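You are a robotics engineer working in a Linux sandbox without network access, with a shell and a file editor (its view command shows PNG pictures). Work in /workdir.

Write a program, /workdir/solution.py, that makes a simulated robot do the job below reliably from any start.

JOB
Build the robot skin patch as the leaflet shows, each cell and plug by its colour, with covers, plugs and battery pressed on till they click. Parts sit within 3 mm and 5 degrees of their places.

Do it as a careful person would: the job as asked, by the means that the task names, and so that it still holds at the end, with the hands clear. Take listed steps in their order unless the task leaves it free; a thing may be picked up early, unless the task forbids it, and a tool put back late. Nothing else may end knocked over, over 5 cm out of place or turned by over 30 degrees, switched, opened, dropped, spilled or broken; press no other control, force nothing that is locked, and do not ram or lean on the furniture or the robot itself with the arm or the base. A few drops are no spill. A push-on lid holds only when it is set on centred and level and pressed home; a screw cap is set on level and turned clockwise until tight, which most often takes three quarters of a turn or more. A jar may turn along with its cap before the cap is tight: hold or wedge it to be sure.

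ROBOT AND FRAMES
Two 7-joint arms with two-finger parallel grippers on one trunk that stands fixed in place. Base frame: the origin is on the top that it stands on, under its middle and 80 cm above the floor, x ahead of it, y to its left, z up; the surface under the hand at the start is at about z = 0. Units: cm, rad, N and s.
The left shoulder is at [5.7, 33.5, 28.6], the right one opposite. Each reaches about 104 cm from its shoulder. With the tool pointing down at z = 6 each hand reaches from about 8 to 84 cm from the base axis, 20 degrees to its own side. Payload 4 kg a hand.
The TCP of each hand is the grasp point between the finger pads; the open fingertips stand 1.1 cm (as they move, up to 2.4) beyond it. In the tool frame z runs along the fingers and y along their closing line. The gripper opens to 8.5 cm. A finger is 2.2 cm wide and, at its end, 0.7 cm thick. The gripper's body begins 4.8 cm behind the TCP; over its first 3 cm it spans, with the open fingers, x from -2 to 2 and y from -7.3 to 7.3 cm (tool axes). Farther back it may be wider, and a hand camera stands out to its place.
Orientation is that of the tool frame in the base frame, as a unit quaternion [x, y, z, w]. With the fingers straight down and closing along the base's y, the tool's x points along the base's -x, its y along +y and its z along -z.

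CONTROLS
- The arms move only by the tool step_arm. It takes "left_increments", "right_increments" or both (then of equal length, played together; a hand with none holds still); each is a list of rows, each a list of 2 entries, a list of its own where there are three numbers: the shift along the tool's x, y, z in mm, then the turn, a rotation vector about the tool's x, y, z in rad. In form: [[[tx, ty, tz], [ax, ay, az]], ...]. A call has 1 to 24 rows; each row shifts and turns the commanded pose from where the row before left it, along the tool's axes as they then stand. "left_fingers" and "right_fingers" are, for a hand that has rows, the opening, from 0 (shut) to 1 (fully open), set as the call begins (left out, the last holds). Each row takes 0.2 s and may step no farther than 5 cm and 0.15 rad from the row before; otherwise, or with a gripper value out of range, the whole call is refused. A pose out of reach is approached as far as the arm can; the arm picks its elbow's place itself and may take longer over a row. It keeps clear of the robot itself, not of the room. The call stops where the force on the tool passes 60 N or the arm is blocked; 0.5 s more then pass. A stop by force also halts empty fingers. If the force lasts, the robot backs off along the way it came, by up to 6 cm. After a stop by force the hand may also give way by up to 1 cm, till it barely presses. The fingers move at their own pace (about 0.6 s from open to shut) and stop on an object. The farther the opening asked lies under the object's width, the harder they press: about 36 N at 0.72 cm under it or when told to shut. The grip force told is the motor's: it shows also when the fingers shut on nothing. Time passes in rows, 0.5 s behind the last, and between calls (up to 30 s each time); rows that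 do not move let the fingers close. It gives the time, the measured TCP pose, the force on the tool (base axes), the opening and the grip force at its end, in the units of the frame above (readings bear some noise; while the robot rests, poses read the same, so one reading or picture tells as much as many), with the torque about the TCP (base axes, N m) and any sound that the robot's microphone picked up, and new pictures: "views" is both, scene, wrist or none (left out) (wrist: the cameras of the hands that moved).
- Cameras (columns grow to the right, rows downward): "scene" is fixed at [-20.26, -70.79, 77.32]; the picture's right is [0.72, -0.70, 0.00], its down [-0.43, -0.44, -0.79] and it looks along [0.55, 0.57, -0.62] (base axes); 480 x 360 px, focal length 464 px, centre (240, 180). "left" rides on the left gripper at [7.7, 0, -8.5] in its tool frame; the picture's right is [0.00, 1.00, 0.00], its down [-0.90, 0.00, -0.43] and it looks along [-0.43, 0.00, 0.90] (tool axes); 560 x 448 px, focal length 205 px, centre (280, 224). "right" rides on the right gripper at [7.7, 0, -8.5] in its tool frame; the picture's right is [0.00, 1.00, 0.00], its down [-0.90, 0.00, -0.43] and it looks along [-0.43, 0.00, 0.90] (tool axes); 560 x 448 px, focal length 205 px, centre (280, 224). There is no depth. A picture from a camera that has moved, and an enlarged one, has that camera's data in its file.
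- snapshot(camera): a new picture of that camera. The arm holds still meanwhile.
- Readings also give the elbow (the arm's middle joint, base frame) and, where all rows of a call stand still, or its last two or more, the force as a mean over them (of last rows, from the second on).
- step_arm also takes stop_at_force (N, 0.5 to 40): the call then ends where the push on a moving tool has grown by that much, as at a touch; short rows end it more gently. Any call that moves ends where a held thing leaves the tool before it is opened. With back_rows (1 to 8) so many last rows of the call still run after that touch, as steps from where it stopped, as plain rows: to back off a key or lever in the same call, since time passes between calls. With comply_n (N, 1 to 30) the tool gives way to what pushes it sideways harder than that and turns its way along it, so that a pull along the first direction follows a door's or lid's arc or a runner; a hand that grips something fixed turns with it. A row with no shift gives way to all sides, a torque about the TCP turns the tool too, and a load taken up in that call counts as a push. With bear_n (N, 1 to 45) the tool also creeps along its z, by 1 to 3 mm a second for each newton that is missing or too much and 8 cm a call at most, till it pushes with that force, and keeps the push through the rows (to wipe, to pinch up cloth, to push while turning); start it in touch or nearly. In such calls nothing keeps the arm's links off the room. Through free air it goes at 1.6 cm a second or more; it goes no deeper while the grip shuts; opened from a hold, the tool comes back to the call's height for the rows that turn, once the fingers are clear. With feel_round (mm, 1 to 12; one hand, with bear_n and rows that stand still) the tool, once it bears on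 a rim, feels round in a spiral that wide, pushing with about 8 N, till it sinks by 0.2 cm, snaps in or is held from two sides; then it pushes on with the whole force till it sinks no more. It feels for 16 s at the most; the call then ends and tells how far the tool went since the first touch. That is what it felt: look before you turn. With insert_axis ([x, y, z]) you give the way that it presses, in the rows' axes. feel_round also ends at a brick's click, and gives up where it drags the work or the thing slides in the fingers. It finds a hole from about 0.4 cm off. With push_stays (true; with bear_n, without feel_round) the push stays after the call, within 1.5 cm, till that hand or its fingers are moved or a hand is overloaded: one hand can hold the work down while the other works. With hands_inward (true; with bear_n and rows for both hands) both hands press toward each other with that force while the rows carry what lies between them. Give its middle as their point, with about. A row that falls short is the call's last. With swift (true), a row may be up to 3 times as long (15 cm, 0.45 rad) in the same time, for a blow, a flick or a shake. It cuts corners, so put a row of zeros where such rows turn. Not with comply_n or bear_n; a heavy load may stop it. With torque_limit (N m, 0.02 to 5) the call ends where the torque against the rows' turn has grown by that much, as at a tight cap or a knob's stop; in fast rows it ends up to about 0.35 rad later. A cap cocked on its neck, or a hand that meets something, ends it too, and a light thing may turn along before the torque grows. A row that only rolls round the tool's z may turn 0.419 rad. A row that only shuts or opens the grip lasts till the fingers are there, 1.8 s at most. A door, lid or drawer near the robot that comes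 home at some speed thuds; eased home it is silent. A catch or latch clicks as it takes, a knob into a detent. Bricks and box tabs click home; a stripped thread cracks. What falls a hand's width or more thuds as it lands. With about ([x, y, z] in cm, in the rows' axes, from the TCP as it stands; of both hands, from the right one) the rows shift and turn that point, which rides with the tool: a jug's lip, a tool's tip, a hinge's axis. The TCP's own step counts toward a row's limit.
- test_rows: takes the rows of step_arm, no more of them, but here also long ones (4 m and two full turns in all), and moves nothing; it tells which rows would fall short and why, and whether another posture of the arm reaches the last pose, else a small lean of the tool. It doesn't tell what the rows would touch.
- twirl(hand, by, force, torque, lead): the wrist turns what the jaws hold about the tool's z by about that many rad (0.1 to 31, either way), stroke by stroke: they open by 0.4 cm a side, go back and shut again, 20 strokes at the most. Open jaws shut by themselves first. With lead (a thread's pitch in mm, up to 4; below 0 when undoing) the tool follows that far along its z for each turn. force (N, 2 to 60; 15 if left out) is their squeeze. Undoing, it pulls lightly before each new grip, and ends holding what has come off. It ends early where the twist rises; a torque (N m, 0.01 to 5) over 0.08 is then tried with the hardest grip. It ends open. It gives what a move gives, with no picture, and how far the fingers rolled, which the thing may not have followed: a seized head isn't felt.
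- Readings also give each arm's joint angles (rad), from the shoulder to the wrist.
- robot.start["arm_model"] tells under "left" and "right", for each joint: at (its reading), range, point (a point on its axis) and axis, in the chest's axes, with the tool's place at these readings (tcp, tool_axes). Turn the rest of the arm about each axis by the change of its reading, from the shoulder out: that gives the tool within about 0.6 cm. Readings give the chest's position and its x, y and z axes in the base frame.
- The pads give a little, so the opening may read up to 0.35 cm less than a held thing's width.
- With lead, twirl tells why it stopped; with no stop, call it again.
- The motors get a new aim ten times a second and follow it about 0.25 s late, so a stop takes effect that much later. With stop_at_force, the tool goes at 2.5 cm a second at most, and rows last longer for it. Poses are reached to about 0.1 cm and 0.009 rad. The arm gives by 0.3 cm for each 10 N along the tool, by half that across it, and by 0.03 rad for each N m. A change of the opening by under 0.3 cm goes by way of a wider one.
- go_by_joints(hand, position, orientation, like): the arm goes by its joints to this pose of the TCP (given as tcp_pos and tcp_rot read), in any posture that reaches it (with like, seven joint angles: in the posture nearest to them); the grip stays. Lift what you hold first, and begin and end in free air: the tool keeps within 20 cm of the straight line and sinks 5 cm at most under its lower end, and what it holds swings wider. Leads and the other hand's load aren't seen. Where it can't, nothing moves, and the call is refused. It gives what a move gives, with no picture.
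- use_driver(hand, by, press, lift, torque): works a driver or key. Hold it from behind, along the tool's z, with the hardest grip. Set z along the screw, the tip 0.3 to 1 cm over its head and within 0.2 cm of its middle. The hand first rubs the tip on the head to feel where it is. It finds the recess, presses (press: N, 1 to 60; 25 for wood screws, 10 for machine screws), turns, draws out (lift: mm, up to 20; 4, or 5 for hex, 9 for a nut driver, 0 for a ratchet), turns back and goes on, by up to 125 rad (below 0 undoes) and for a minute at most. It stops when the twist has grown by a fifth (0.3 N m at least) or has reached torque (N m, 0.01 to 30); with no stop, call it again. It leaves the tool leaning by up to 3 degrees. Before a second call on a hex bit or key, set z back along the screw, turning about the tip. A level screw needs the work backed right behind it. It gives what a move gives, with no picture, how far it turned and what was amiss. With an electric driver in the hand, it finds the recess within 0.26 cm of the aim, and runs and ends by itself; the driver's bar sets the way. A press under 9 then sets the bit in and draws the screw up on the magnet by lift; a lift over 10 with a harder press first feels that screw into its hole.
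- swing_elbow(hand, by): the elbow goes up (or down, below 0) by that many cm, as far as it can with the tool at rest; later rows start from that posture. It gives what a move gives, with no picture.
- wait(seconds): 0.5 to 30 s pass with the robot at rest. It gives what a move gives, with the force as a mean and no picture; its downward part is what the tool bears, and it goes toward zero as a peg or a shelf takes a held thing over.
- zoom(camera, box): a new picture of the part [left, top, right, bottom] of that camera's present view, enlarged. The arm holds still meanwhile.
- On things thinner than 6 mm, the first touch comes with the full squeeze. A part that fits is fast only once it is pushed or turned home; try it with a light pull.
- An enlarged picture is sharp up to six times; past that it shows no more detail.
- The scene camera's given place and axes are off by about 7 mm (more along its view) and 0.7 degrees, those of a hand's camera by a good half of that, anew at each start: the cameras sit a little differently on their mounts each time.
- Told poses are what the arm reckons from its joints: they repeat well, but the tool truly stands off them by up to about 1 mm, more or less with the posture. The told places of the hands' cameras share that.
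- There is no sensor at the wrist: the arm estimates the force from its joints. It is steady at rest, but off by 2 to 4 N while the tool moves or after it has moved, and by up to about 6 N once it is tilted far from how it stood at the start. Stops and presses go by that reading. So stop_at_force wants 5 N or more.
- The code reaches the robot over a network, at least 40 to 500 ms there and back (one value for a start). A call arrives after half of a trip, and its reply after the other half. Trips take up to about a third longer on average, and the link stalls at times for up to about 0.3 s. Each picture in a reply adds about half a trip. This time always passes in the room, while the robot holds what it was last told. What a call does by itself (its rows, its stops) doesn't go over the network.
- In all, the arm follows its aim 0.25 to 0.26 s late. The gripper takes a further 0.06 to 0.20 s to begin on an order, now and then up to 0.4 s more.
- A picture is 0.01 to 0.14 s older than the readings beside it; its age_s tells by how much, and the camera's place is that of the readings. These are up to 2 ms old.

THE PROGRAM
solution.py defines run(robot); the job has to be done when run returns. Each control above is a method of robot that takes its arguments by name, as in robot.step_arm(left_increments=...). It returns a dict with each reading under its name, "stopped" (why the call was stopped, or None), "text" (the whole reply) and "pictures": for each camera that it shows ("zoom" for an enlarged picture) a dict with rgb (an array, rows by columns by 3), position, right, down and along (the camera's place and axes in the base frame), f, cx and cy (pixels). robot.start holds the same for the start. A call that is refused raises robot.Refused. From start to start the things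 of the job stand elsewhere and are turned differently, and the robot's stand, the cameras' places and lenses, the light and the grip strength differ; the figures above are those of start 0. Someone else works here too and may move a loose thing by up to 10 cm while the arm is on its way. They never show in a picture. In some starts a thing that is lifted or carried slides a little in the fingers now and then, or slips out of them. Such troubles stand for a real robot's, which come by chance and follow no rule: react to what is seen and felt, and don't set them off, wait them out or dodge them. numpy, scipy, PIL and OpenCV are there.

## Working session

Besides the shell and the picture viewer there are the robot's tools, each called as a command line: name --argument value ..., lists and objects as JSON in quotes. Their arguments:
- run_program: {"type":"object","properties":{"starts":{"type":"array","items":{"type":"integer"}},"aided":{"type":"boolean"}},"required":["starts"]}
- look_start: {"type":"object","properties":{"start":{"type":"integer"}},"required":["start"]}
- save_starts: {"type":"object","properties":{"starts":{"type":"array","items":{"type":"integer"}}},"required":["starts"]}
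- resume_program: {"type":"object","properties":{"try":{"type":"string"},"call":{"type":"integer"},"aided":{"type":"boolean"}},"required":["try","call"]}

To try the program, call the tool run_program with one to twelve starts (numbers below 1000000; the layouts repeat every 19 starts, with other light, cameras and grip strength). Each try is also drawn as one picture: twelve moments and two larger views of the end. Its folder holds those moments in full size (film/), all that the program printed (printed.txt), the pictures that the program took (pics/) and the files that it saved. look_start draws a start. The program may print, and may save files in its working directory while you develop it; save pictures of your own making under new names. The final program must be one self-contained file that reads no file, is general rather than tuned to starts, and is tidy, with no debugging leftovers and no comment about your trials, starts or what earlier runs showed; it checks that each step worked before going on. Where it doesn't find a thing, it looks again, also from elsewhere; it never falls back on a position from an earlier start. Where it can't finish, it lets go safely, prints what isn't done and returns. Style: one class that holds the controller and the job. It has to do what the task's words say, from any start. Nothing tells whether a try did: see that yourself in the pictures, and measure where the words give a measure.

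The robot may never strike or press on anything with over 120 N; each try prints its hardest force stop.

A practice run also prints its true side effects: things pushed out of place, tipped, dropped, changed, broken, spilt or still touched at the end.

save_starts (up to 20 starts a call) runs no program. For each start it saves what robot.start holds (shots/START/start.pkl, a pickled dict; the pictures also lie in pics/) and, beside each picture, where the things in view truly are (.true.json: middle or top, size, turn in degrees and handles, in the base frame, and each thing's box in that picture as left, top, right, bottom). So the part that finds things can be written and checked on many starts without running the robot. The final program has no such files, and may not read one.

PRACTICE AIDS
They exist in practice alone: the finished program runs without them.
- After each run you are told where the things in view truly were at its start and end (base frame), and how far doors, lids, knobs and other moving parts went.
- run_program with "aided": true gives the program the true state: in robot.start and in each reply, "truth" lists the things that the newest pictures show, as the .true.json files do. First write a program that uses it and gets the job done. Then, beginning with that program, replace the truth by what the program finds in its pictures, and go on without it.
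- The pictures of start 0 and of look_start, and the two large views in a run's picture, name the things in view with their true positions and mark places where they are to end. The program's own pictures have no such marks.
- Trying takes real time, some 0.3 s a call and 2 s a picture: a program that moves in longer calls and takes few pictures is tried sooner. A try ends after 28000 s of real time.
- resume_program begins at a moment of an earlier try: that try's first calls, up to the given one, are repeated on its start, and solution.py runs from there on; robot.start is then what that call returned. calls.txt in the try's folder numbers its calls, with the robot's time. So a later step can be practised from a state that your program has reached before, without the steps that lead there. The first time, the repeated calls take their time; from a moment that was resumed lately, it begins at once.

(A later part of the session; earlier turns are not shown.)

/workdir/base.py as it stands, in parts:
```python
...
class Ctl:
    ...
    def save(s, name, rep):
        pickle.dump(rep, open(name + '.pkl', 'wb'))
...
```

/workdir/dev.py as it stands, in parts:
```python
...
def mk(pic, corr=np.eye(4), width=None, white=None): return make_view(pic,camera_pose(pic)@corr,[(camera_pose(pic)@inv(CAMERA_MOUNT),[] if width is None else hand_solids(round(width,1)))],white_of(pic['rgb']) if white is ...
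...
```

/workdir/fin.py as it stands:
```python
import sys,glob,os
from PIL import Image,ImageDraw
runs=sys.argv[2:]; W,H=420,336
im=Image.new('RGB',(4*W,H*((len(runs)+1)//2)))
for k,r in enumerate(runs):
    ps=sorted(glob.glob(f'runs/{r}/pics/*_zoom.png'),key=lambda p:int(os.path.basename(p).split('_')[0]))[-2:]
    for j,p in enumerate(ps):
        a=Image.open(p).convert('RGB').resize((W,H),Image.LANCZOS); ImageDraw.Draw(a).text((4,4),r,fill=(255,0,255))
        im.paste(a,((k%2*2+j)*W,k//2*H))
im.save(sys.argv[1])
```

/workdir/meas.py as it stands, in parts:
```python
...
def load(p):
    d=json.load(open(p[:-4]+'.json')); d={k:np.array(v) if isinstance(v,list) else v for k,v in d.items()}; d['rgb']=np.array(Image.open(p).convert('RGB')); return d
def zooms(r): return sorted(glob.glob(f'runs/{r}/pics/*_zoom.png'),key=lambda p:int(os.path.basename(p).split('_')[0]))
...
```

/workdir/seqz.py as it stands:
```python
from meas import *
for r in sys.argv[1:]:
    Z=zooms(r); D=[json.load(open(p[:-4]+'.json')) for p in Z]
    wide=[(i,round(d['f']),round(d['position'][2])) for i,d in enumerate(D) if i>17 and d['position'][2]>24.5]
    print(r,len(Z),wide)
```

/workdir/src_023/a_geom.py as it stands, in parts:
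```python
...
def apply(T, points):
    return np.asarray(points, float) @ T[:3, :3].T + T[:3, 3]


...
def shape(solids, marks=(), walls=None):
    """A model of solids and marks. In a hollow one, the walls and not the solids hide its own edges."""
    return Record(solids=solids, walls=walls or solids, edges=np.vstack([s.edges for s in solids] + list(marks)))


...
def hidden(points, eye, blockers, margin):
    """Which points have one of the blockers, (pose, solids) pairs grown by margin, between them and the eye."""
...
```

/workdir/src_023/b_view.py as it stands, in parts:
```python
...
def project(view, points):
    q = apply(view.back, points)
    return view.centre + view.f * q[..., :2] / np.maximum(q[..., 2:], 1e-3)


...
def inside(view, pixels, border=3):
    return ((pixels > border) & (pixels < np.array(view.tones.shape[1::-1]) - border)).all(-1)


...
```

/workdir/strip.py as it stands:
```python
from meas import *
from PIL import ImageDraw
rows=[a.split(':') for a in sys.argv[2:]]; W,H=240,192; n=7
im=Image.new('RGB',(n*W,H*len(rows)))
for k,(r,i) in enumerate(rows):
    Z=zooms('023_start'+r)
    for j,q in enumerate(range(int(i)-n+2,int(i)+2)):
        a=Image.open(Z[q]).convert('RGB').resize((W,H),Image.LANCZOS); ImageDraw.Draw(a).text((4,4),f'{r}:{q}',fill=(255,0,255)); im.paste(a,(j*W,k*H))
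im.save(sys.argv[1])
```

View /workdir/v.png

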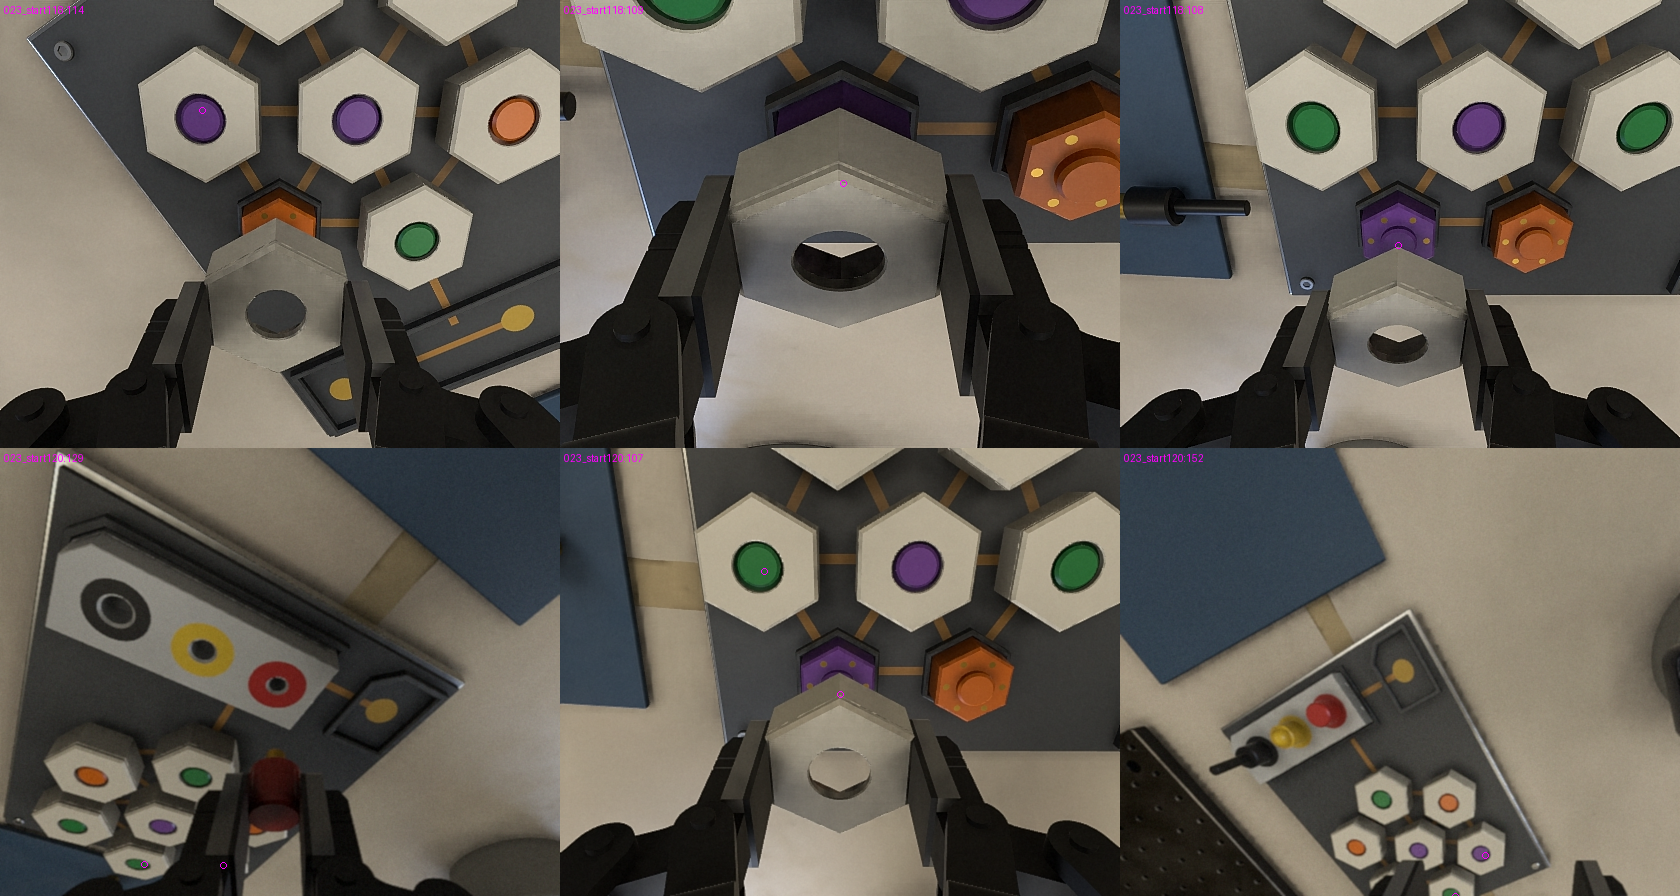

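run_program --starts '[127,128,129,130,131,132,133,134,135,136,137,138]'

```text
start 127: the program ran to its end; ended at 1147 s after 558 calls; force stops 0; side effects: none; picture: runs/024_start127/film.png
truly, at the start (base frame, cm): skin carrier middle [31.4, -4.6, 1.0], turned -91.0 degrees; range cell middle [29.0, 33.1, 1.5], turned -164.0 degrees; force cell middle [37.3, 24.7, 1.5], turned 70.0 degrees; heat cell middle [40.3, 37.6, 1.5], turned 160.0 degrees; force cell middle [30.1, 39.2, 1.5], turned -53.0 degrees; force cell middle [26.7, 18.9, 1.5], turned -99.0 degrees; range cell middle [38.0, 29.9, 1.5], turned -90.0 degrees; heat cell middle [39.4, 12.8, 1.5], turned 171.0 degrees; skin hub middle [21.0, -25.1, 1.5], turned -22.0 degrees; cell cover middle [38.2, -23.0, 1.5], turned -90.0 degrees; cell cover middle [38.2, -30.0, 1.5], turned -90.0 degrees; cell cover middle [38.2, -37.0, 1.5], turned -90.0 degrees; cell cover middle [27.3, -54.0, 0.9], turned -106.0 degrees; cell cover middle [30.7, -23.0, 1.5], turned -90.0 degrees; cell cover middle [30.7, -30.0, 1.5], turned -90.0 degrees; cell cover middle [27.2, -37.6, 1.5], turned -9.0 degrees
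truly, at the end (base frame, cm): skin carrier middle [31.4, -4.6, 1.0], turned -91.0 degrees; range cell middle [31.5, -0.6, 2.3], turned 149.0 degrees; force cell middle [31.6, 5.0, 2.3], turned 89.0 degrees; heat cell middle [36.3, -3.5, 2.3], turned 149.0 degrees; force cell middle [31.4, -6.2, 2.3], turned -151.0 degrees; force cell middle [36.4, 2.1, 2.3], turned -151.0 degrees; range cell middle [26.7, 2.3, 2.3], turned -91.0 degrees; heat cell middle [26.6, -3.3, 2.3], turned 149.0 degrees; skin hub middle [34.0, -13.9, 2.3], turned -91.0 degrees; cell cover middle [31.4, -6.2, 2.4], turned -91.0 degrees; cell cover middle [36.4, 2.1, 2.4], turned -91.0 degrees; cell cover middle [31.6, 5.0, 2.4], turned 29.0 degrees; cell cover middle [26.6, -3.3, 2.4], turned -31.0 degrees; cell cover middle [31.5, -0.6, 2.4], turned -91.0 degrees; cell cover middle [36.3, -3.5, 2.4], turned -91.0 degrees; terminator plug middle [30.4, -13.8, 3.7], turned 112.0 degrees
The skin patch is built.

start 128: the program ran to its end; ended at 812 s after 516 calls; force stops 0; side effects: none; picture: runs/024_start128/film.png
truly, at the start (base frame, cm): skin carrier middle [27.0, -9.1, 1.0], turned -84.0 degrees; range cell middle [31.2, 24.9, 1.5], turned -90.0 degrees; force cell middle [40.3, 17.8, 1.5], turned -115.0 degrees; heat cell middle [42.8, 35.1, 1.3], turned 83.0 degrees; force cell middle [25.4, 37.1, 1.2], turned -150.0 degrees; force cell middle [31.2, 18.1, 1.5], turned -90.0 degrees; range cell middle [38.0, 24.9, 1.5], turned -90.0 degrees; heat cell middle [35.5, 8.8, 1.5], turned -68.0 degrees; skin hub middle [23.8, -33.4, 1.5], turned -176.0 degrees; cell cover middle [38.2, -28.0, 1.5], turned -90.0 degrees; cell cover middle [38.2,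 -35.0, 1.5], turned -90.0 degrees; cell cover middle [38.2, -42.0, 1.5], turned -90.0 degrees; cell cover middle [34.7, -54.3, 1.3], turned -23.0 degrees; cell cover middle [30.7, -28.0, 1.5], turned -90.0 degrees; cell cover middle [30.7, -35.0, 1.5], turned -90.0 degrees; cell cover middle [30.7, -42.0, 1.5], turned -90.0 degrees
truly, at the end (base frame, cm): skin carrier middle [27.0, -9.1, 1.0], turned -84.0 degrees; range cell middle [26.6, -5.1, 2.3], turned -144.0 degrees; force cell middle [31.2, -1.8, 2.3], turned -144.0 degrees; heat cell middle [22.1, -8.4, 2.3], turned -24.0 degrees; force cell middle [26.1, 0.4, 2.3], turned 156.0 degrees; force cell middle [27.2, -10.7, 2.3], turned -84.0 degrees; range cell middle [21.5, -2.9, 2.3], turned -144.0 degrees; heat cell middle [31.8, -7.4, 2.3], turned -84.0 degrees; skin hub middle [30.8, -18.0, 2.3], turned -84.0 degrees; cell cover middle [27.2, -10.7, 2.4], turned -84.0 degrees; cell cover middle [31.1, -1.8, 2.4], turned 36.0 degrees; cell cover middle [21.5, -2.8, 2.4], turned -84.0 degrees; cell cover middle [22.1, -8.4, 2.4], turned 96.0 degrees; cell cover middle [26.6, -5.1, 2.4], turned -24.0 degrees; cell cover middle [31.7, -7.4, 2.4], turned -84.0 degrees; cell cover middle [26.0, 0.5, 2.4], turned 36.0 degrees
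The skin patch is built.

start 129: the program ran to its end; ended at 803 s after 507 calls; force stops 0; side effects: none; picture: runs/024_start129/film.png
truly, at the start (base frame, cm): skin carrier middle [23.3, -5.1, 1.0], turned -93.0 degrees; range cell middle [31.2, 29.9, 1.5], turned -90.0 degrees; force cell middle [40.8, 24.9, 1.5], turned -60.0 degrees; heat cell middle [42.9, 38.5, 1.2], turned 35.0 degrees; force cell middle [35.9, 35.5, 1.5], turned -81.0 degrees; force cell middle [29.9, 21.7, 1.5], turned -61.0 degrees; range cell middle [38.0, 29.9, 1.5], turned -90.0 degrees; heat cell middle [38.0, 16.3, 1.5], turned -90.0 degrees; skin hub middle [19.4, -28.9, 1.4], turned 120.0 degrees; cell cover middle [38.2, -23.0, 1.5], turned -90.0 degrees; cell cover middle [38.2, -30.0, 1.5], turned -90.0 degrees; cell cover middle [40.7, -36.4, 1.5], turned 179.0 degrees; cell cover middle [37.5, -47.0, 1.5], turned -9.0 degrees; cell cover middle [31.9, -22.9, 1.5], turned 90.0 degrees; cell cover middle [30.7, -30.0, 1.5], turned -90.0 degrees; cell cover middle [30.9, -39.0, 1.5], turned -98.0 degrees
truly, at the end (base frame, cm): skin carrier middle [23.3, -5.1, 1.0], turned -93.0 degrees; range cell middle [23.5, -1.1, 2.3], turned -153.0 degrees; force cell middle [28.5, 1.4, 2.3], turned -93.0 degrees; heat cell middle [18.5, -3.7, 2.3], turned 27.0 degrees; force cell middle [23.8, 4.5, 2.3], turned -93.0 degrees; force cell middle [23.2, -6.7, 2.3], turned -93.0 degrees; range cell middle [18.8, 1.9, 2.3], turned -153.0 degrees; heat cell middle [28.2, -4.2, 2.3], turned -153.0 degrees; skin hub middle [25.7, -14.5, 2.3], turned -93.0 degrees; cell cover middle [23.2, -6.7, 2.4], turned -93.0 degrees; cell cover middle [28.5,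 1.4, 2.4], turned -93.0 degrees; cell cover middle [18.8, 1.9, 2.4], turned -153.0 degrees; cell cover middle [18.5, -3.7, 2.4], turned 87.0 degrees; cell cover middle [23.5, -1.1, 2.4], turned 147.0 degrees; cell cover middle [28.2, -4.2, 2.4], turned -93.0 degrees; cell cover middle [23.8, 4.5, 2.4], turned 28.0 degrees
The skin patch is built.

start 130: the program ran to its end; ended at 817 s after 508 calls; force stops 0; side effects: none; picture: runs/024_start130/film.png
truly, at the start (base frame, cm): skin carrier middle [23.4, -3.0, 1.0], turned -93.0 degrees; range cell middle [27.7, 29.5, 1.5], turned -69.0 degrees; force cell middle [33.0, 23.1, 1.5], turned -90.0 degrees; heat cell middle [36.1, 36.6, 1.5], turned -1.0 degrees; force cell middle [29.2, 39.8, 1.5], turned 115.0 degrees; force cell middle [26.2, 23.1, 1.5], turned -90.0 degrees; range cell middle [33.0, 29.9, 1.5], turned -90.0 degrees; heat cell middle [31.6, 17.7, 1.5], turned 78.0 degrees; skin hub middle [14.9, -21.9, 1.4], turned -59.0 degrees; cell cover middle [33.2, -23.0, 1.5], turned -90.0 degrees; cell cover middle [34.7, -30.0, 1.5], turned 79.0 degrees; cell cover middle [33.2, -37.0, 1.5], turned -90.0 degrees; cell cover middle [31.1, -54.9, 0.9], turned 45.0 degrees; cell cover middle [25.7, -23.0, 1.5], turned -90.0 degrees; cell cover middle [25.7, -30.0, 1.5], turned -90.0 degrees; cell cover middle [25.7, -37.0, 1.5], turned -90.0 degrees
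truly, at the end (base frame, cm): skin carrier middle [23.4, -3.0, 1.0], turned -93.0 degrees; range cell middle [23.6, 1.0, 2.3], turned -153.0 degrees; force cell middle [28.6, 3.5, 2.3], turned -154.0 degrees; heat cell middle [18.6, -1.6, 2.3], turned -33.0 degrees; force cell middle [23.3, -4.7, 2.3], turned -153.0 degrees; range cell middle [18.9, 4.0, 2.3], turned -153.0 degrees; heat cell middle [28.3, -2.1, 2.3], turned 87.0 degrees; skin hub middle [25.7, -12.4, 2.3], turned -93.0 degrees; cell cover middle [23.3, -4.6, 2.4], turned -93.0 degrees; cell cover middle [28.6, 3.5, 2.4], turned 87.0 degrees; cell cover middle [18.9, 4.0, 2.4], turned -33.0 degrees; cell cover middle [18.6, -1.6, 2.4], turned 147.0 degrees; cell cover middle [23.6, 1.0, 2.4], turned -93.0 degrees; cell cover middle [28.3, -2.1, 2.4], turned -93.0 degrees; cell cover middle [23.9, 6.6, 2.4], turned 27.0 degrees; terminator plug middle [22.1, -12.2, 3.7], turned 167.0 degrees
The skin patch is built.

start 131: the program ran to its end; ended at 769 s after 501 calls; force stops 0; side effects: none; picture: runs/024_start131/film.png
truly, at the start (base frame, cm): skin carrier middle [27.2, 2.7, 1.0], turned -86.0 degrees; range cell middle [31.2, 34.9, 1.5], turned -90.0 degrees; force cell middle [38.0, 28.1, 1.5], turned -90.0 degrees; heat cell middle [39.8, 43.1, 1.5], turned -20.0 degrees; force cell middle [28.4, 46.1, 1.4], turned -121.0 degrees; force cell middle [29.0, 23.3, 1.5], turned -2.0 degrees; range cell middle [38.0, 34.9, 1.5], turned -90.0 degrees; heat cell middle [35.1, 21.7, 1.5], turned 76.0 degrees; skin hub middle [22.3, -24.9, 1.5], turned -43.0 degrees; cell cover middle [40.2, -19.5, 1.5], turned -95.0 degrees; cell cover middle [39.6, -26.5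, 1.5], turned -95.0 degrees; cell cover middle [40.6, -35.7, 1.5], turned -104.0 degrees; cell cover middle [30.5, -49.5, 0.9], turned -69.0 degrees; cell cover middle [32.7, -18.9, 1.5], turned -95.0 degrees; cell cover middle [32.1, -25.8, 1.5], turned -95.0 degrees; cell cover middle [31.5, -32.8, 1.5], turned -95.0 degrees
truly, at the end (base frame, cm): skin carrier middle [27.2, 2.7, 1.0], turned -86.0 degrees; range cell middle [27.0, 6.6, 2.3], turned -146.0 degrees; force cell middle [31.6, 9.8, 2.3], turned -146.0 degrees; heat cell middle [22.3, 3.6, 2.3], turned -87.0 degrees; force cell middle [26.6, 12.3, 2.3], turned 154.0 degrees; force cell middle [27.4, 1.1, 2.3], turned -26.0 degrees; range cell middle [22.0, 9.1, 2.3], turned -146.0 degrees; heat cell middle [32.0, 4.2, 2.3], turned 34.0 degrees; skin hub middle [30.7, -6.3, 2.3], turned -86.0 degrees; cell cover middle [27.3, 1.1, 2.4], turned -86.0 degrees; cell cover middle [31.6, 9.8, 2.4], turned -26.0 degrees; cell cover middle [22.3, 3.6, 2.4], turned 34.0 degrees; cell cover middle [27.0, 6.7, 2.4], turned -86.0 degrees; cell cover middle [32.0, 4.2, 2.4], turned -147.0 degrees; terminator plug middle [27.1, -6.6, 3.7], turned 82.0 degrees; lamp plug middle [30.5, -6.3, 4.0], turned 125.0 degrees
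The skin patch is built.

start 132: the program ran to its end; ended at 930 s after 501 calls; force stops 0; side effects: none; picture: runs/024_start132/film.png
truly, at the start (base frame, cm): skin carrier middle [29.8, 4.8, 1.0], turned -91.0 degrees; range cell middle [31.2, 39.9, 1.5], turned -90.0 degrees; force cell middle [41.0, 33.6, 1.5], turned -13.0 degrees; heat cell middle [42.3, 49.9, 1.3], turned 58.0 degrees; force cell middle [31.2, 46.7, 1.5], turned -90.0 degrees; force cell middle [32.6, 35.0, 1.5], turned -157.0 degrees; range cell middle [42.1, 38.8, 1.4], turned 179.0 degrees; heat cell middle [34.7, 24.2, 1.5], turned -74.0 degrees; skin hub middle [20.0, -19.6, 1.5], turned 81.0 degrees; cell cover middle [38.2, -13.0, 1.5], turned -90.0 degrees; cell cover middle [38.2, -20.0, 1.5], turned -90.0 degrees; cell cover middle [38.2, -27.0, 1.5], turned -90.0 degrees; cell cover middle [39.2, -38.2, 1.4], turned 165.0 degrees; cell cover middle [30.7, -13.0, 1.5], turned -90.0 degrees; cell cover middle [30.7, -20.0, 1.5], turned -90.0 degrees; cell cover middle [30.7, -27.0, 1.5], turned -90.0 degrees
truly, at the end (base frame, cm): skin carrier middle [29.8, 4.8, 1.0], turned -91.0 degrees; range cell middle [25.1, 11.7, 2.3], turned -152.0 degrees; force cell middle [34.8, 11.5, 2.3], turned -91.0 degrees; heat cell middle [25.0, 6.1, 2.3], turned -151.0 degrees; force cell middle [30.0, 14.3, 2.3], turned -152.0 degrees; force cell middle [29.8, 3.2, 2.3], turned 149.0 degrees; range cell middle [29.8, 8.7, 2.3], turned -31.0 degrees; heat cell middle [34.6, 5.8, 2.3], turned -91.0 degrees; skin hub middle [32.4, -4.5, 2.3], turned -91.0 degrees; cell cover middle [29.7, 3.2, 2.4], turned -91.0 degrees; cell cover middle [34.8, 11.5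, 2.4], turned -91.0 degrees; cell cover middle [25.1, 11.7, 2.4], turned -92.0 degrees; cell cover middle [25.0, 6.1, 2.4], turned -91.0 degrees; cell cover middle [29.9, 8.8, 2.4], turned -91.0 degrees; cell cover middle [34.7, 5.9, 2.4], turned -151.0 degrees; cell cover middle [30.0, 14.4, 2.4], turned 29.0 degrees
The skin patch is built.

start 133: the program ran to its end; ended at 886 s after 499 calls; force stops 0; side effects: none; picture: runs/024_start133/film.png
truly, at the start (base frame, cm): skin carrier middle [28.1, 2.6, 1.0], turned -90.0 degrees; range cell middle [27.4, 33.3, 1.5], turned 5.0 degrees; force cell middle [38.4, 29.1, 1.5], turned -90.0 degrees; heat cell middle [33.7, 46.0, 1.5], turned -104.0 degrees; force cell middle [27.7, 41.9, 1.5], turned -175.0 degrees; force cell middle [29.2, 27.9, 1.5], turned -89.0 degrees; range cell middle [38.3, 35.9, 1.5], turned -90.0 degrees; heat cell middle [33.3, 21.7, 1.5], turned -97.0 degrees; skin hub middle [22.7, -24.7, 1.5], turned -7.0 degrees; cell cover middle [40.8, -17.8, 1.4], turned -12.0 degrees; cell cover middle [37.3, -26.6, 1.5], turned -94.0 degrees; cell cover middle [38.6, -34.8, 1.5], turned -70.0 degrees; cell cover middle [36.0, -43.1, 1.5], turned 67.0 degrees; cell cover middle [30.3, -19.1, 1.5], turned -94.0 degrees; cell cover middle [29.8, -26.1, 1.5], turned -94.0 degrees; cell cover middle [29.4, -33.1, 1.5], turned -94.0 degrees
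truly, at the end (base frame, cm): skin carrier middle [28.1, 2.6, 1.0], turned -90.0 degrees; range cell middle [28.1, 6.6, 2.3], turned -30.0 degrees; force cell middle [33.0, 9.4, 2.3], turned -150.0 degrees; heat cell middle [23.3, 3.7, 2.3], turned 150.0 degrees; force cell middle [28.1, 12.2, 2.3], turned 90.0 degrees; force cell middle [28.2, 1.0, 2.3], turned -150.0 degrees; range cell middle [23.2, 9.3, 2.3], turned -150.0 degrees; heat cell middle [33.0, 3.8, 2.3], turned -150.0 degrees; skin hub middle [31.0, -6.6, 2.3], turned -90.0 degrees; cell cover middle [28.1, 1.0, 2.4], turned 91.0 degrees; cell cover middle [32.9, 9.4, 2.4], turned -30.0 degrees; cell cover middle [28.1, 12.2, 2.4], turned 90.0 degrees; cell cover middle [23.3, 3.8, 2.4], turned 151.0 degrees; cell cover middle [28.1, 6.6, 2.4], turned -90.0 degrees; cell cover middle [33.0, 3.8, 2.4], turned -149.0 degrees; terminator plug middle [27.4, -6.7, 3.7], turned -113.0 degrees
The skin patch is built.

start 134: the program ran to its end; ended at 1072 s after 578 calls; force stops 0; side effects: none; picture: runs/024_start134/film.png
truly, at the start (base frame, cm): skin carrier middle [26.3, 0.4, 1.0], turned 1.0 degrees; range cell middle [31.2, 34.9, 1.5], turned -90.0 degrees; force cell middle [36.4, 21.5, 1.5], turned -96.0 degrees; heat cell middle [37.1, 46.8, 1.2], turned -13.0 degrees; force cell middle [34.2, 40.2, 1.5], turned -38.0 degrees; force cell middle [30.8, 24.5, 1.5], turned -150.0 degrees; range cell middle [38.0, 34.9, 1.5], turned -90.0 degrees; heat cell middle [39.0, 16.3, 1.3], turned -62.0 degrees; skin hub middle [21.4, -22.8, 1.5], turned -8.0 degrees; cell cover middle [38.1, -17.2, 1.5], turned -95.0 degrees; cell cover middle [37.4, -24.1, 1.5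], turned -95.0 degrees; cell cover middle [38.2, -34.3, 1.5], turned -51.0 degrees; cell cover middle [36.2, -47.7, 0.9], turned -97.0 degrees; cell cover middle [30.6, -16.5, 1.5], turned -95.0 degrees; cell cover middle [30.0, -23.4, 1.5], turned -95.0 degrees; cell cover middle [29.3, -30.4, 1.5], turned -95.0 degrees
truly, at the end (base frame, cm): skin carrier middle [26.3, 0.4, 1.0], turned 1.0 degrees; force cell middle [27.9, 0.5, 2.3], turned -59.0 degrees; heat cell middle [25.3, -4.5, 2.3], turned -119.0 degrees; force cell middle [16.8, 0.2, 2.3], turned -119.0 degrees; force cell middle [19.4, 5.1, 2.3], turned 61.0 degrees; range cell middle [22.4, 0.3, 2.3], turned -179.0 degrees; heat cell middle [25.0, 5.2, 2.3], turned -59.0 degrees; skin hub middle [35.5, 3.4, 2.3], turned 1.0 degrees; cell cover middle [27.9, 0.5, 2.4], turned -119.0 degrees; cell cover middle [19.4, 5.1, 2.4], turned 61.0 degrees; cell cover middle [19.6, -4.6, 2.4], turned 61.0 degrees; cell cover middle [25.2, -4.4, 2.4], turned -59.0 degrees; cell cover middle [22.3, 0.4, 2.4], turned -59.0 degrees; cell cover middle [25.0, 5.3, 2.4], turned -59.0 degrees; cell cover middle [16.7, 0.2, 2.4], turned -59.0 degrees; terminator plug middle [35.6, -0.2, 3.7], turned 80.0 degrees
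The skin patch is built.

start 135: the program ran to its end; ended at 866 s after 548 calls; force stops 0; side effects: none; picture: runs/024_start135/film.png
truly, at the start (base frame, cm): skin carrier middle [27.3, -4.4, 1.0], turned -96.0 degrees; range cell middle [29.7, 27.3, 1.5], turned -155.0 degrees; force cell middle [38.0, 23.1, 1.5], turned -90.0 degrees; heat cell middle [40.9, 36.0, 1.5], turned 147.0 degrees; force cell middle [34.3, 35.9, 1.5], turned 169.0 degrees; force cell middle [32.0, 14.9, 1.5], turned -109.0 degrees; range cell middle [38.0, 29.9, 1.5], turned -90.0 degrees; heat cell middle [40.6, 13.1, 1.5], turned -18.0 degrees; skin hub middle [19.2, -32.2, 1.4], turned 61.0 degrees; cell cover middle [38.2, -23.0, 1.5], turned -90.0 degrees; cell cover middle [38.2, -30.0, 1.5], turned -90.0 degrees; cell cover middle [38.2, -37.0, 1.5], turned -90.0 degrees; cell cover middle [29.0, -53.9, 0.9], turned -48.0 degrees; cell cover middle [30.7, -23.0, 1.5], turned -90.0 degrees; cell cover middle [30.7, -30.0, 1.5], turned -90.0 degrees; cell cover middle [30.7, -37.0, 1.5], turned -90.0 degrees
truly, at the end (base frame, cm): skin carrier middle [27.3, -4.4, 1.0], turned -96.0 degrees; range cell middle [27.8, -0.4, 2.3], turned 144.0 degrees; force cell middle [32.9, 1.8, 2.3], turned -157.0 degrees; heat cell middle [22.7, -2.7, 2.3], turned 24.0 degrees; force cell middle [28.4, 5.2, 2.3], turned 84.0 degrees; force cell middle [27.2, -6.0, 2.3], turned -157.0 degrees; range cell middle [23.3, 2.9, 2.3], turned -156.0 degrees; heat cell middle [32.3, -3.7, 2.3], turned -36.0 degrees; skin hub middle [29.1, -13.8, 2.3], turned -96.0 degrees; cell cover middle [27.2, -5.9, 2.4], turned -96.0 degrees; cell cover middle [32.9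, 1.9, 2.4], turned -96.0 degrees; cell cover middle [23.3, 2.9, 2.4], turned -96.0 degrees; cell cover middle [22.7, -2.6, 2.4], turned 84.0 degrees; cell cover middle [27.8, -0.4, 2.4], turned -96.0 degrees; cell cover middle [32.3, -3.7, 2.4], turned -96.0 degrees; cell cover middle [28.4, 5.2, 2.4], turned 24.0 degrees
The skin patch is built.

start 136: the program ran to its end; ended at 1034 s after 539 calls; force stops 0; side effects: none; picture: runs/024_start136/film.png
truly, at the start (base frame, cm): skin carrier middle [23.8, -12.4, 1.0], turned -95.0 degrees; range cell middle [27.2, 18.8, 1.5], turned 103.0 degrees; force cell middle [31.3, 12.4, 1.5], turned -157.0 degrees; heat cell middle [31.4, 30.2, 1.5], turned 127.0 degrees; force cell middle [26.2, 26.7, 1.5], turned -90.0 degrees; force cell middle [26.2, 13.1, 1.5], turned -90.0 degrees; range cell middle [36.1, 18.1, 1.5], turned 87.0 degrees; heat cell middle [33.0, 6.3, 1.5], turned -90.0 degrees; skin hub middle [18.4, -35.9, 1.5], turned -1.0 degrees; cell cover middle [33.1, -31.7, 1.5], turned -91.0 degrees; cell cover middle [33.0, -38.7, 1.5], turned -91.0 degrees; cell cover middle [32.8, -45.7, 1.5], turned -91.0 degrees; cell cover middle [32.8, -64.3, 0.9], turned 119.0 degrees; cell cover middle [25.6, -31.5, 1.5], turned -91.0 degrees; cell cover middle [25.5, -38.5, 1.5], turned -91.0 degrees; cell cover middle [25.3, -45.5, 1.5], turned -91.0 degrees
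truly, at the end (base frame, cm): skin carrier middle [23.8, -12.4, 1.0], turned -95.0 degrees; range cell middle [19.5, -5.3, 2.3], turned 85.0 degrees; force cell middle [29.2, -6.1, 2.3], turned -155.0 degrees; heat cell middle [19.0, -10.8, 2.3], turned 86.0 degrees; force cell middle [24.6, -2.9, 2.3], turned -155.0 degrees; force cell middle [23.6, -14.0, 2.3], turned -155.0 degrees; range cell middle [24.1, -8.4, 2.3], turned 85.0 degrees; heat cell middle [28.7, -11.6, 2.3], turned -95.0 degrees; skin hub middle [25.8, -21.8, 2.3], turned -95.0 degrees; cell cover middle [23.6, -14.0, 2.4], turned -94.0 degrees; cell cover middle [29.1, -6.0, 2.4], turned 25.0 degrees; cell cover middle [19.5, -5.2, 2.4], turned -94.0 degrees; cell cover middle [19.0, -10.8, 2.4], turned -154.0 degrees; cell cover middle [24.1, -8.4, 2.4], turned -35.0 degrees; cell cover middle [28.7, -11.6, 2.4], turned -95.0 degrees; cell cover middle [24.5, -2.8, 2.4], turned 25.0 degrees
The skin patch is built.

start 137: the program ran to its end; ended at 1122 s after 513 calls; force stops 0; side effects: none; picture: runs/024_start137/film.png
truly, at the start (base frame, cm): skin carrier middle [30.4, -7.3, 1.0], turned -86.0 degrees; range cell middle [31.2, 24.9, 1.5], turned -90.0 degrees; force cell middle [41.4, 17.8, 1.5], turned 11.0 degrees; heat cell middle [41.8, 36.9, 1.2], turned -19.0 degrees; force cell middle [31.2, 31.7, 1.5], turned -90.0 degrees; force cell middle [30.4, 15.8, 1.5], turned 5.0 degrees; range cell middle [36.3, 29.4, 1.5], turned 15.0 degrees; heat cell middle [35.7, 11.5, 1.5], turned 0.0 degrees; skin hub middle [21.1, -31.8, 1.5], turned -15.0 degrees; cell cover middle [38.0, -26.9, 1.5], turned -71.0 degrees; cell cover middle [37.0, -33.9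, 1.5], turned -84.0 degrees; cell cover middle [39.6, -39.8, 1.5], turned -178.0 degrees; cell cover middle [37.7, -50.2, 1.5], turned 105.0 degrees; cell cover middle [28.8, -27.7, 1.5], turned -84.0 degrees; cell cover middle [29.5, -34.7, 1.5], turned -84.0 degrees; cell cover middle [30.3, -41.6, 1.5], turned -84.0 degrees
truly, at the end (base frame, cm): skin carrier middle [30.4, -7.3, 1.0], turned -86.0 degrees; range cell middle [30.2, -3.4, 2.3], turned -146.0 degrees; force cell middle [30.5, -9.0, 2.3], turned -86.0 degrees; heat cell middle [35.2, -5.8, 2.3], turned -146.0 degrees; force cell middle [34.8, -0.3, 2.3], turned -146.0 degrees; force cell middle [29.8, 2.2, 2.3], turned -27.0 degrees; range cell middle [25.1, -0.9, 2.3], turned -26.0 degrees; heat cell middle [25.5, -6.5, 2.3], turned -26.0 degrees; skin hub middle [33.8, -16.4, 2.3], turned -86.0 degrees; cell cover middle [30.5, -8.9, 2.4], turned 34.0 degrees; cell cover middle [35.2, -5.8, 2.4], turned 34.0 degrees; cell cover middle [29.8, 2.2, 2.4], turned -26.0 degrees; cell cover middle [25.5, -6.5, 2.4], turned -146.0 degrees; cell cover middle [30.1, -3.3, 2.4], turned -86.0 degrees; cell cover middle [34.8, -0.2, 2.4], turned 34.0 degrees; terminator plug middle [30.3, -16.6, 3.7], turned 96.0 degrees
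The skin patch is built.

start 138: the program ran to its end; ended at 904 s after 510 calls; force stops 0; side effects: none; picture: runs/024_start138/film.png
truly, at the start (base frame, cm): skin carrier middle [26.0, -5.8, 1.0], turned -175.0 degrees; range cell middle [31.1, 26.7, 1.5], turned 0.0 degrees; force cell middle [37.5, 16.2, 1.5], turned -53.0 degrees; heat cell middle [36.4, 38.5, 1.5], turned -87.0 degrees; force cell middle [28.9, 39.8, 1.5], turned 64.0 degrees; force cell middle [31.3, 15.9, 1.5], turned 165.0 degrees; range cell middle [37.1, 33.5, 1.5], turned 73.0 degrees; heat cell middle [38.9, 8.4, 0.9], turned -66.0 degrees; skin hub middle [19.1, -32.3, 1.4], turned -52.0 degrees; cell cover middle [39.8, -23.1, 1.5], turned -161.0 degrees; cell cover middle [38.1, -29.4, 1.5], turned -85.0 degrees; cell cover middle [39.0, -39.9, 1.5], turned -160.0 degrees; cell cover middle [31.8, -55.0, 0.9], turned 118.0 degrees; cell cover middle [30.0, -23.1, 1.5], turned -85.0 degrees; cell cover middle [30.7, -30.1, 1.5], turned -85.0 degrees; cell cover middle [31.3, -37.1, 1.5], turned -85.0 degrees
truly, at the end (base frame, cm): skin carrier middle [26.0, -5.8, 1.0], turned -175.0 degrees; range cell middle [30.0, -5.5, 2.3], turned -55.0 degrees; force cell middle [33.2, -10.1, 2.3], turned -115.0 degrees; heat cell middle [26.7, -0.9, 2.3], turned -175.0 degrees; force cell middle [35.5, -5.0, 2.3], turned 5.0 degrees; force cell middle [24.4, -6.0, 2.3], turned 125.0 degrees; range cell middle [32.3, -0.4, 2.3], turned 125.0 degrees; heat cell middle [27.6, -10.6, 2.3], turned -55.0 degrees; skin hub middle [17.0, -9.5, 2.3], turned -175.0 degrees; cell cover middle [24.4, -6.0, 2.4], turned -175.0 degrees; cell cover middle [33.2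, -10.1, 2.4], turned -115.0 degrees; cell cover middle [32.3, -0.4, 2.4], turned -55.0 degrees; cell cover middle [26.7, -0.9, 2.4], turned -175.0 degrees; cell cover middle [29.9, -5.5, 2.4], turned -115.0 degrees; cell cover middle [27.6, -10.6, 2.4], turned 5.0 degrees; cell cover middle [35.5, -5.0, 2.4], turned 5.0 degrees
The skin patch is built.
```

```bash
cd /workdir && export OMP_NUM_THREADS=1 && cmp solution.py tmp/solution_023.py && cmp solution.py runs/024_start138/solution.py && echo "solution.py is the tested file" && python fin.py v1.png 024_start{127..132} && python fin.py v2.png 024_start{133..138} && cat > t40.py <<'E'
from meas import *
from multiprocessing import Pool
K={127:(31.4,-4.6,-91),128:(27,-9.1,-84),129:(23.3,-5.1,-93),130:(23.4,-3,-93),131:(27.2,2.7,-86),132:(29.8,4.8,-91),133:(28.1,2.6,-90),134:(26.3,.4,1),135:(27.3,-4.4,-96),136:(23.8,-12.4,-95),137:(30.4,-7.3,-86),138:(26,-5.8,-175)}
with Pool(2) as p:
    for o in p.imap(one,[(f'024_start{k}',v) for k,v in K.items()]): print(o,flush=True)
E
python t40.py; python seqz.py 024_start{127..138}
```

```text
solution.py is the tested file
024_start127 hub xy0.4 z-0.4 a1.5 s0.73 | red xy0.8 z+1.1 a0.9 s0.52 | yellow xy0.3 z+0.9 a0.7 s0.49 | black xy0.2 z+0.9 a0.6 s0.58 | battery xy0.3 z+0.5 a1.3 s0.63
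024_start128 hub xy0.2 z-0.9 a1.9 s0.70 | red xy0.8 z+1.1 a0.6 s0.47 | yellow xy0.4 z+1.0 a1.5 s0.47 | black xy0.3 z+0.6 a0.2 s0.51 | battery xy0.3 z+0.8 a0.8 s0.53
024_start129 hub xy0.4 z-0.6 a0.9 s0.71 | red xy0.9 z+1.3 a1.0 s0.50 | yellow xy0.5 z+1.0 a0.2 s0.52 | black xy0.2 z+1.2 a0.5 s0.55 | battery xy0.5 z+0.6 a1.8 s0.63
024_start130 hub xy0.2 z-1.2 a2.2 s0.70 | red xy0.7 z+1.1 a0.8 s0.53 | yellow xy0.4 z+1.2 a0.1 s0.48 | black xy0.3 z+1.1 a0.3 s0.58 | battery xy0.4 z+1.4 a1.3 s0.62
024_start131 hub xy0.6 z+0.4 a2.0 s0.70 | red xy1.0 z+1.2 a0.3 s0.52 | yellow xy0.4 z+1.0 a0.2 s0.50 | black xy0.3 z+0.8 a0.2 s0.58 | battery xy0.5 z+0.3 a1.0 s0.65
024_start132 hub xy0.4 z+0.0 a2.3 s0.73 | red xy0.9 z+1.2 a0.5 s0.56 | yellow xy0.4 z+0.9 a0.5 s0.52 | black xy0.2 z+1.3 a0.2 s0.62 | battery xy0.5 z+0.9 a1.8 s0.62
024_start133 hub xy0.7 z+1.2 a2.8 s0.71 | red xy0.6 z+0.5 a1.2 s0.51 | yellow xy0.4 z+1.0 a0.5 s0.52 | black xy0.3 z+0.9 a1.4 s0.62 | battery xy0.7 z+0.9 a1.5 s0.57
024_start134 hub xy0.2 z-0.4 a2.2 s0.71 | red xy1.0 z+0.9 a1.2 s0.47 | yellow xy0.3 z+0.5 a0.7 s0.42 | black xy0.2 z+0.3 a0.3 s0.52 | battery xy0.7 z+0.5 a1.1 s0.57
024_start135 hub xy0.2 z+0.0 a2.2 s0.71 | red xy0.8 z+1.1 a0.9 s0.52 | yellow xy0.4 z+1.2 a0.2 s0.48 | black xy0.3 z+1.2 a0.2 s0.55 | battery xy0.5 z+0.6 a1.5 s0.59
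024_start136 hub xy0.1 z-0.6 a0.9 s0.73 | red xy1.0 z+0.7 a0.3 s0.60 | yellow xy0.4 z+0.6 a1.3 s0.58 | black xy0.3 z+0.2 a0.9 s0.62 | battery xy0.4 z+0.6 a1.1 s0.58
024_start137 hub xy0.2 z-0.2 a1.1 s0.71 | red xy0.7 z+0.7 a1.1 s0.52 | yellow xy0.5 z+2.2 a0.7 s0.49 | black xy0.2 z+1.8 a0.3 s0.59 | battery xy0.7 z+0.1 a1.0 s0.54
024_start138 hub xy0.5 z-0.2 a0.9 s0.59 | red xy0.8 z-0.3 a1.5 s0.52 | yellow xy0.2 z+0.1 a0.2 s0.58 | black xy0.2 z-0.2 a1.8 s0.64 | battery xy0.6 z-0.4 a3.6 s0.69
024_start127 162 [(21, 378, 30), (22, 377, 30), (30, 376, 30), (31, 378, 30)]
024_start128 155 [(116, 365, 30), (117, 366, 30)]
024_start129 148 []
024_start130 148 []
024_start131 153 [(42, 366, 30), (43, 365, 30)]
024_start132 153 [(21, 363, 30), (22, 362, 30)]
024_start133 151 []
024_start134 171 [(59, 363, 30), (60, 362, 30), (131, 362, 30), (132, 361, 30), (153, 362, 30), (154, 360, 30)]
024_start135 164 [(110, 364, 30), (111, 362, 30), (125, 362, 30), (126, 363, 30)]
024_start136 160 [(21, 373, 30), (22, 374, 30)]
024_start137 153 [(84, 368, 30), (85, 366, 30)]
024_start138 152 []
```

View /workdir/v1.png

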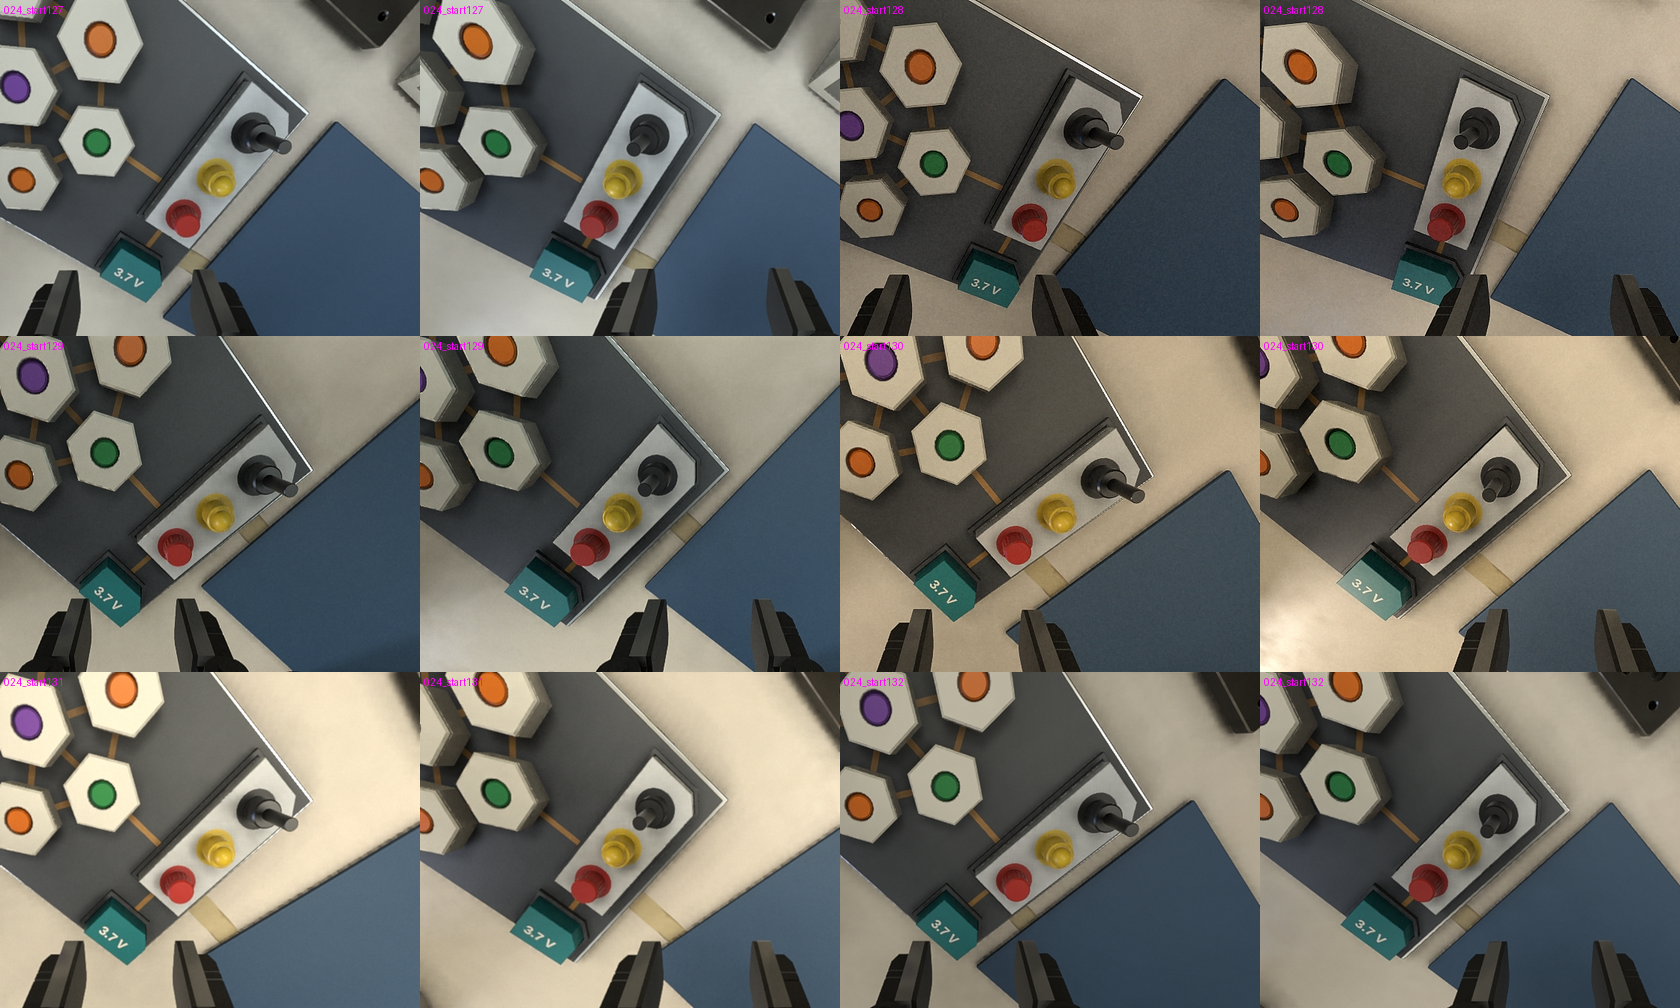

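View /workdir/v2.png

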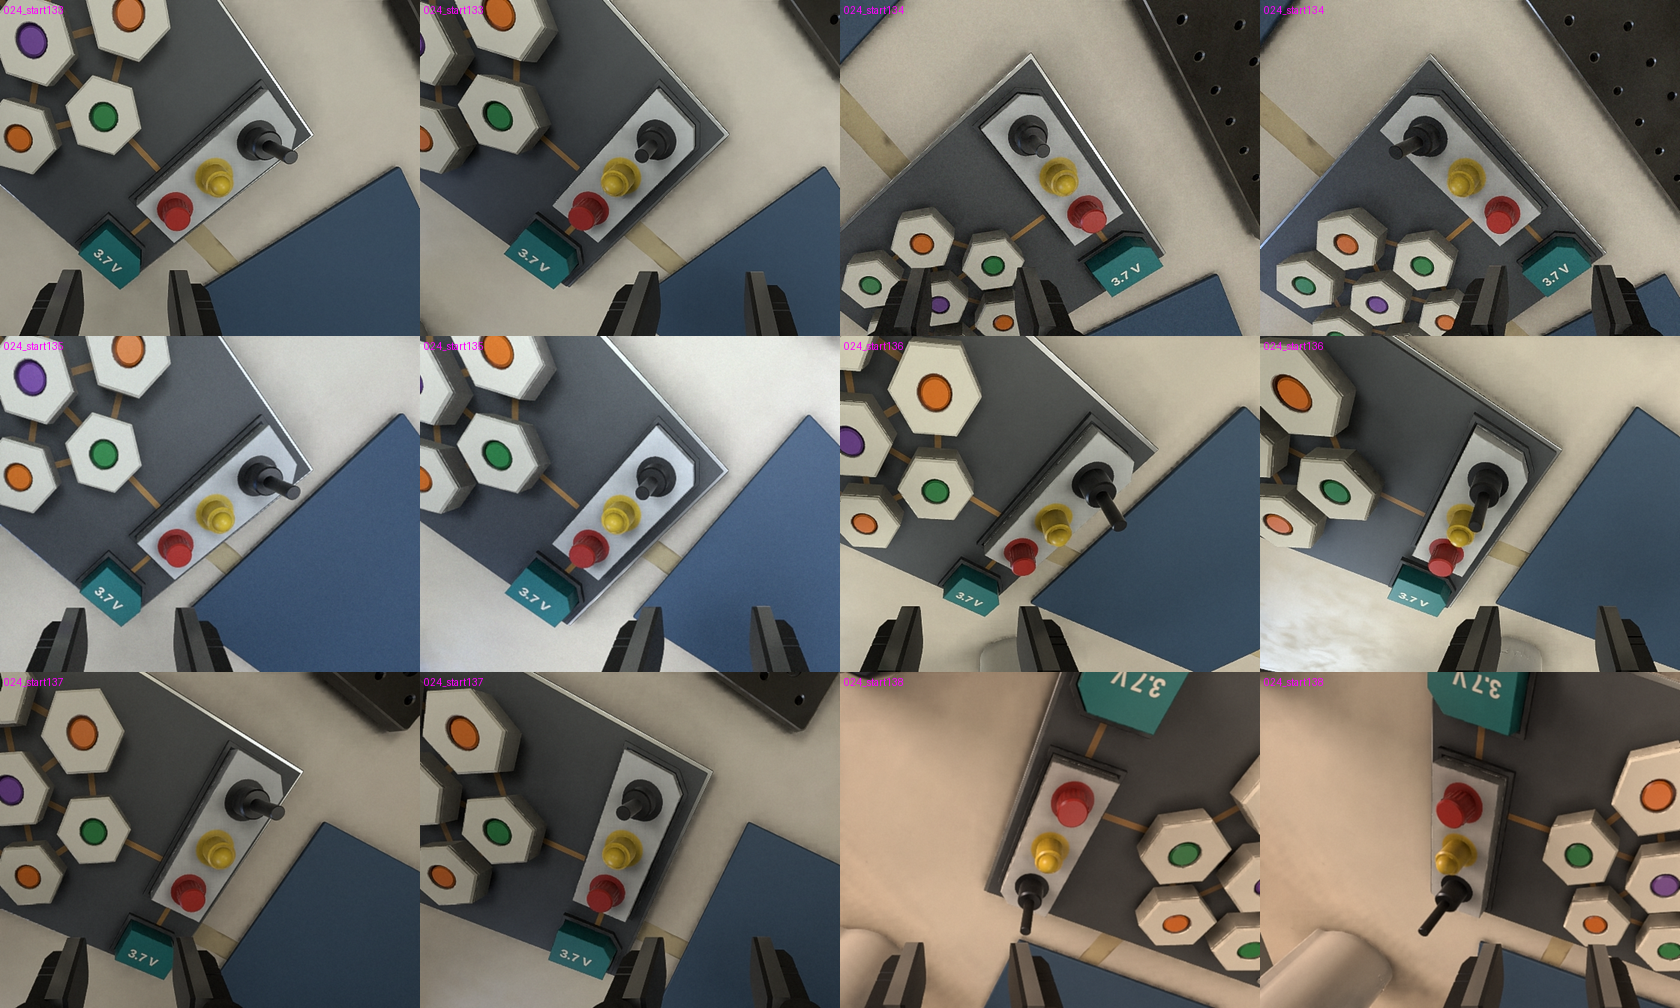

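```bash
cd /workdir && export OMP_NUM_THREADS=1 && sed -i "s/023_start/024_start/" strip.py && python strip.py v1.png 127:21 127:30 128:116 131:42 132:21 134:59 && python strip.py v2.png 134:131 134:153 135:110 135:125 136:21 137:84 && cat > t41.py <<'E'
from meas import *
from PIL import ImageDraw
J=[(127,[26.7,2.3]),(130,[23.9,6.6]),(131,[26.6,12.3]),(131,[22.0,9.1]),(133,[23.2,9.3]),(134,[19.6,-4.6]),(137,[25.1,-.9])]
W,H=420,336; im=Image.new('RGB',(4*W,4*H))
for k,(s,xy) in enumerate(J):
    Z=zooms(f'024_start{s}'); p=np.array([[*xy,3.2]]); good=[]
    for i in range(len(Z)-1,95,-1):
        v=mk(load(Z[i]),width=4.2)
        if inside(v,project(v,p),25).all() and apply(v.back,p)[0,2]>3 and not hidden(p,v.eye,v.hand,0).any(): good.append((i,project(v,p)[0]*W/v.tones.shape[1]))
        if len(good)==2: break
    for j,(i,q) in enumerate(good):
        a=Image.open(Z[i]).convert('RGB').resize((W,H)); D=ImageDraw.Draw(a); D.text((4,4),f'{s}:{i}/{len(Z)}',fill=(255,0,255)); D.ellipse([*(q-5),*(q+5)],outline=(255,0,255),width=2)
        im.paste(a,((k%2*2+j)*W,k//2*H))
im.save('v3.png')
E
python t41.py
```

```text
(no output)
```

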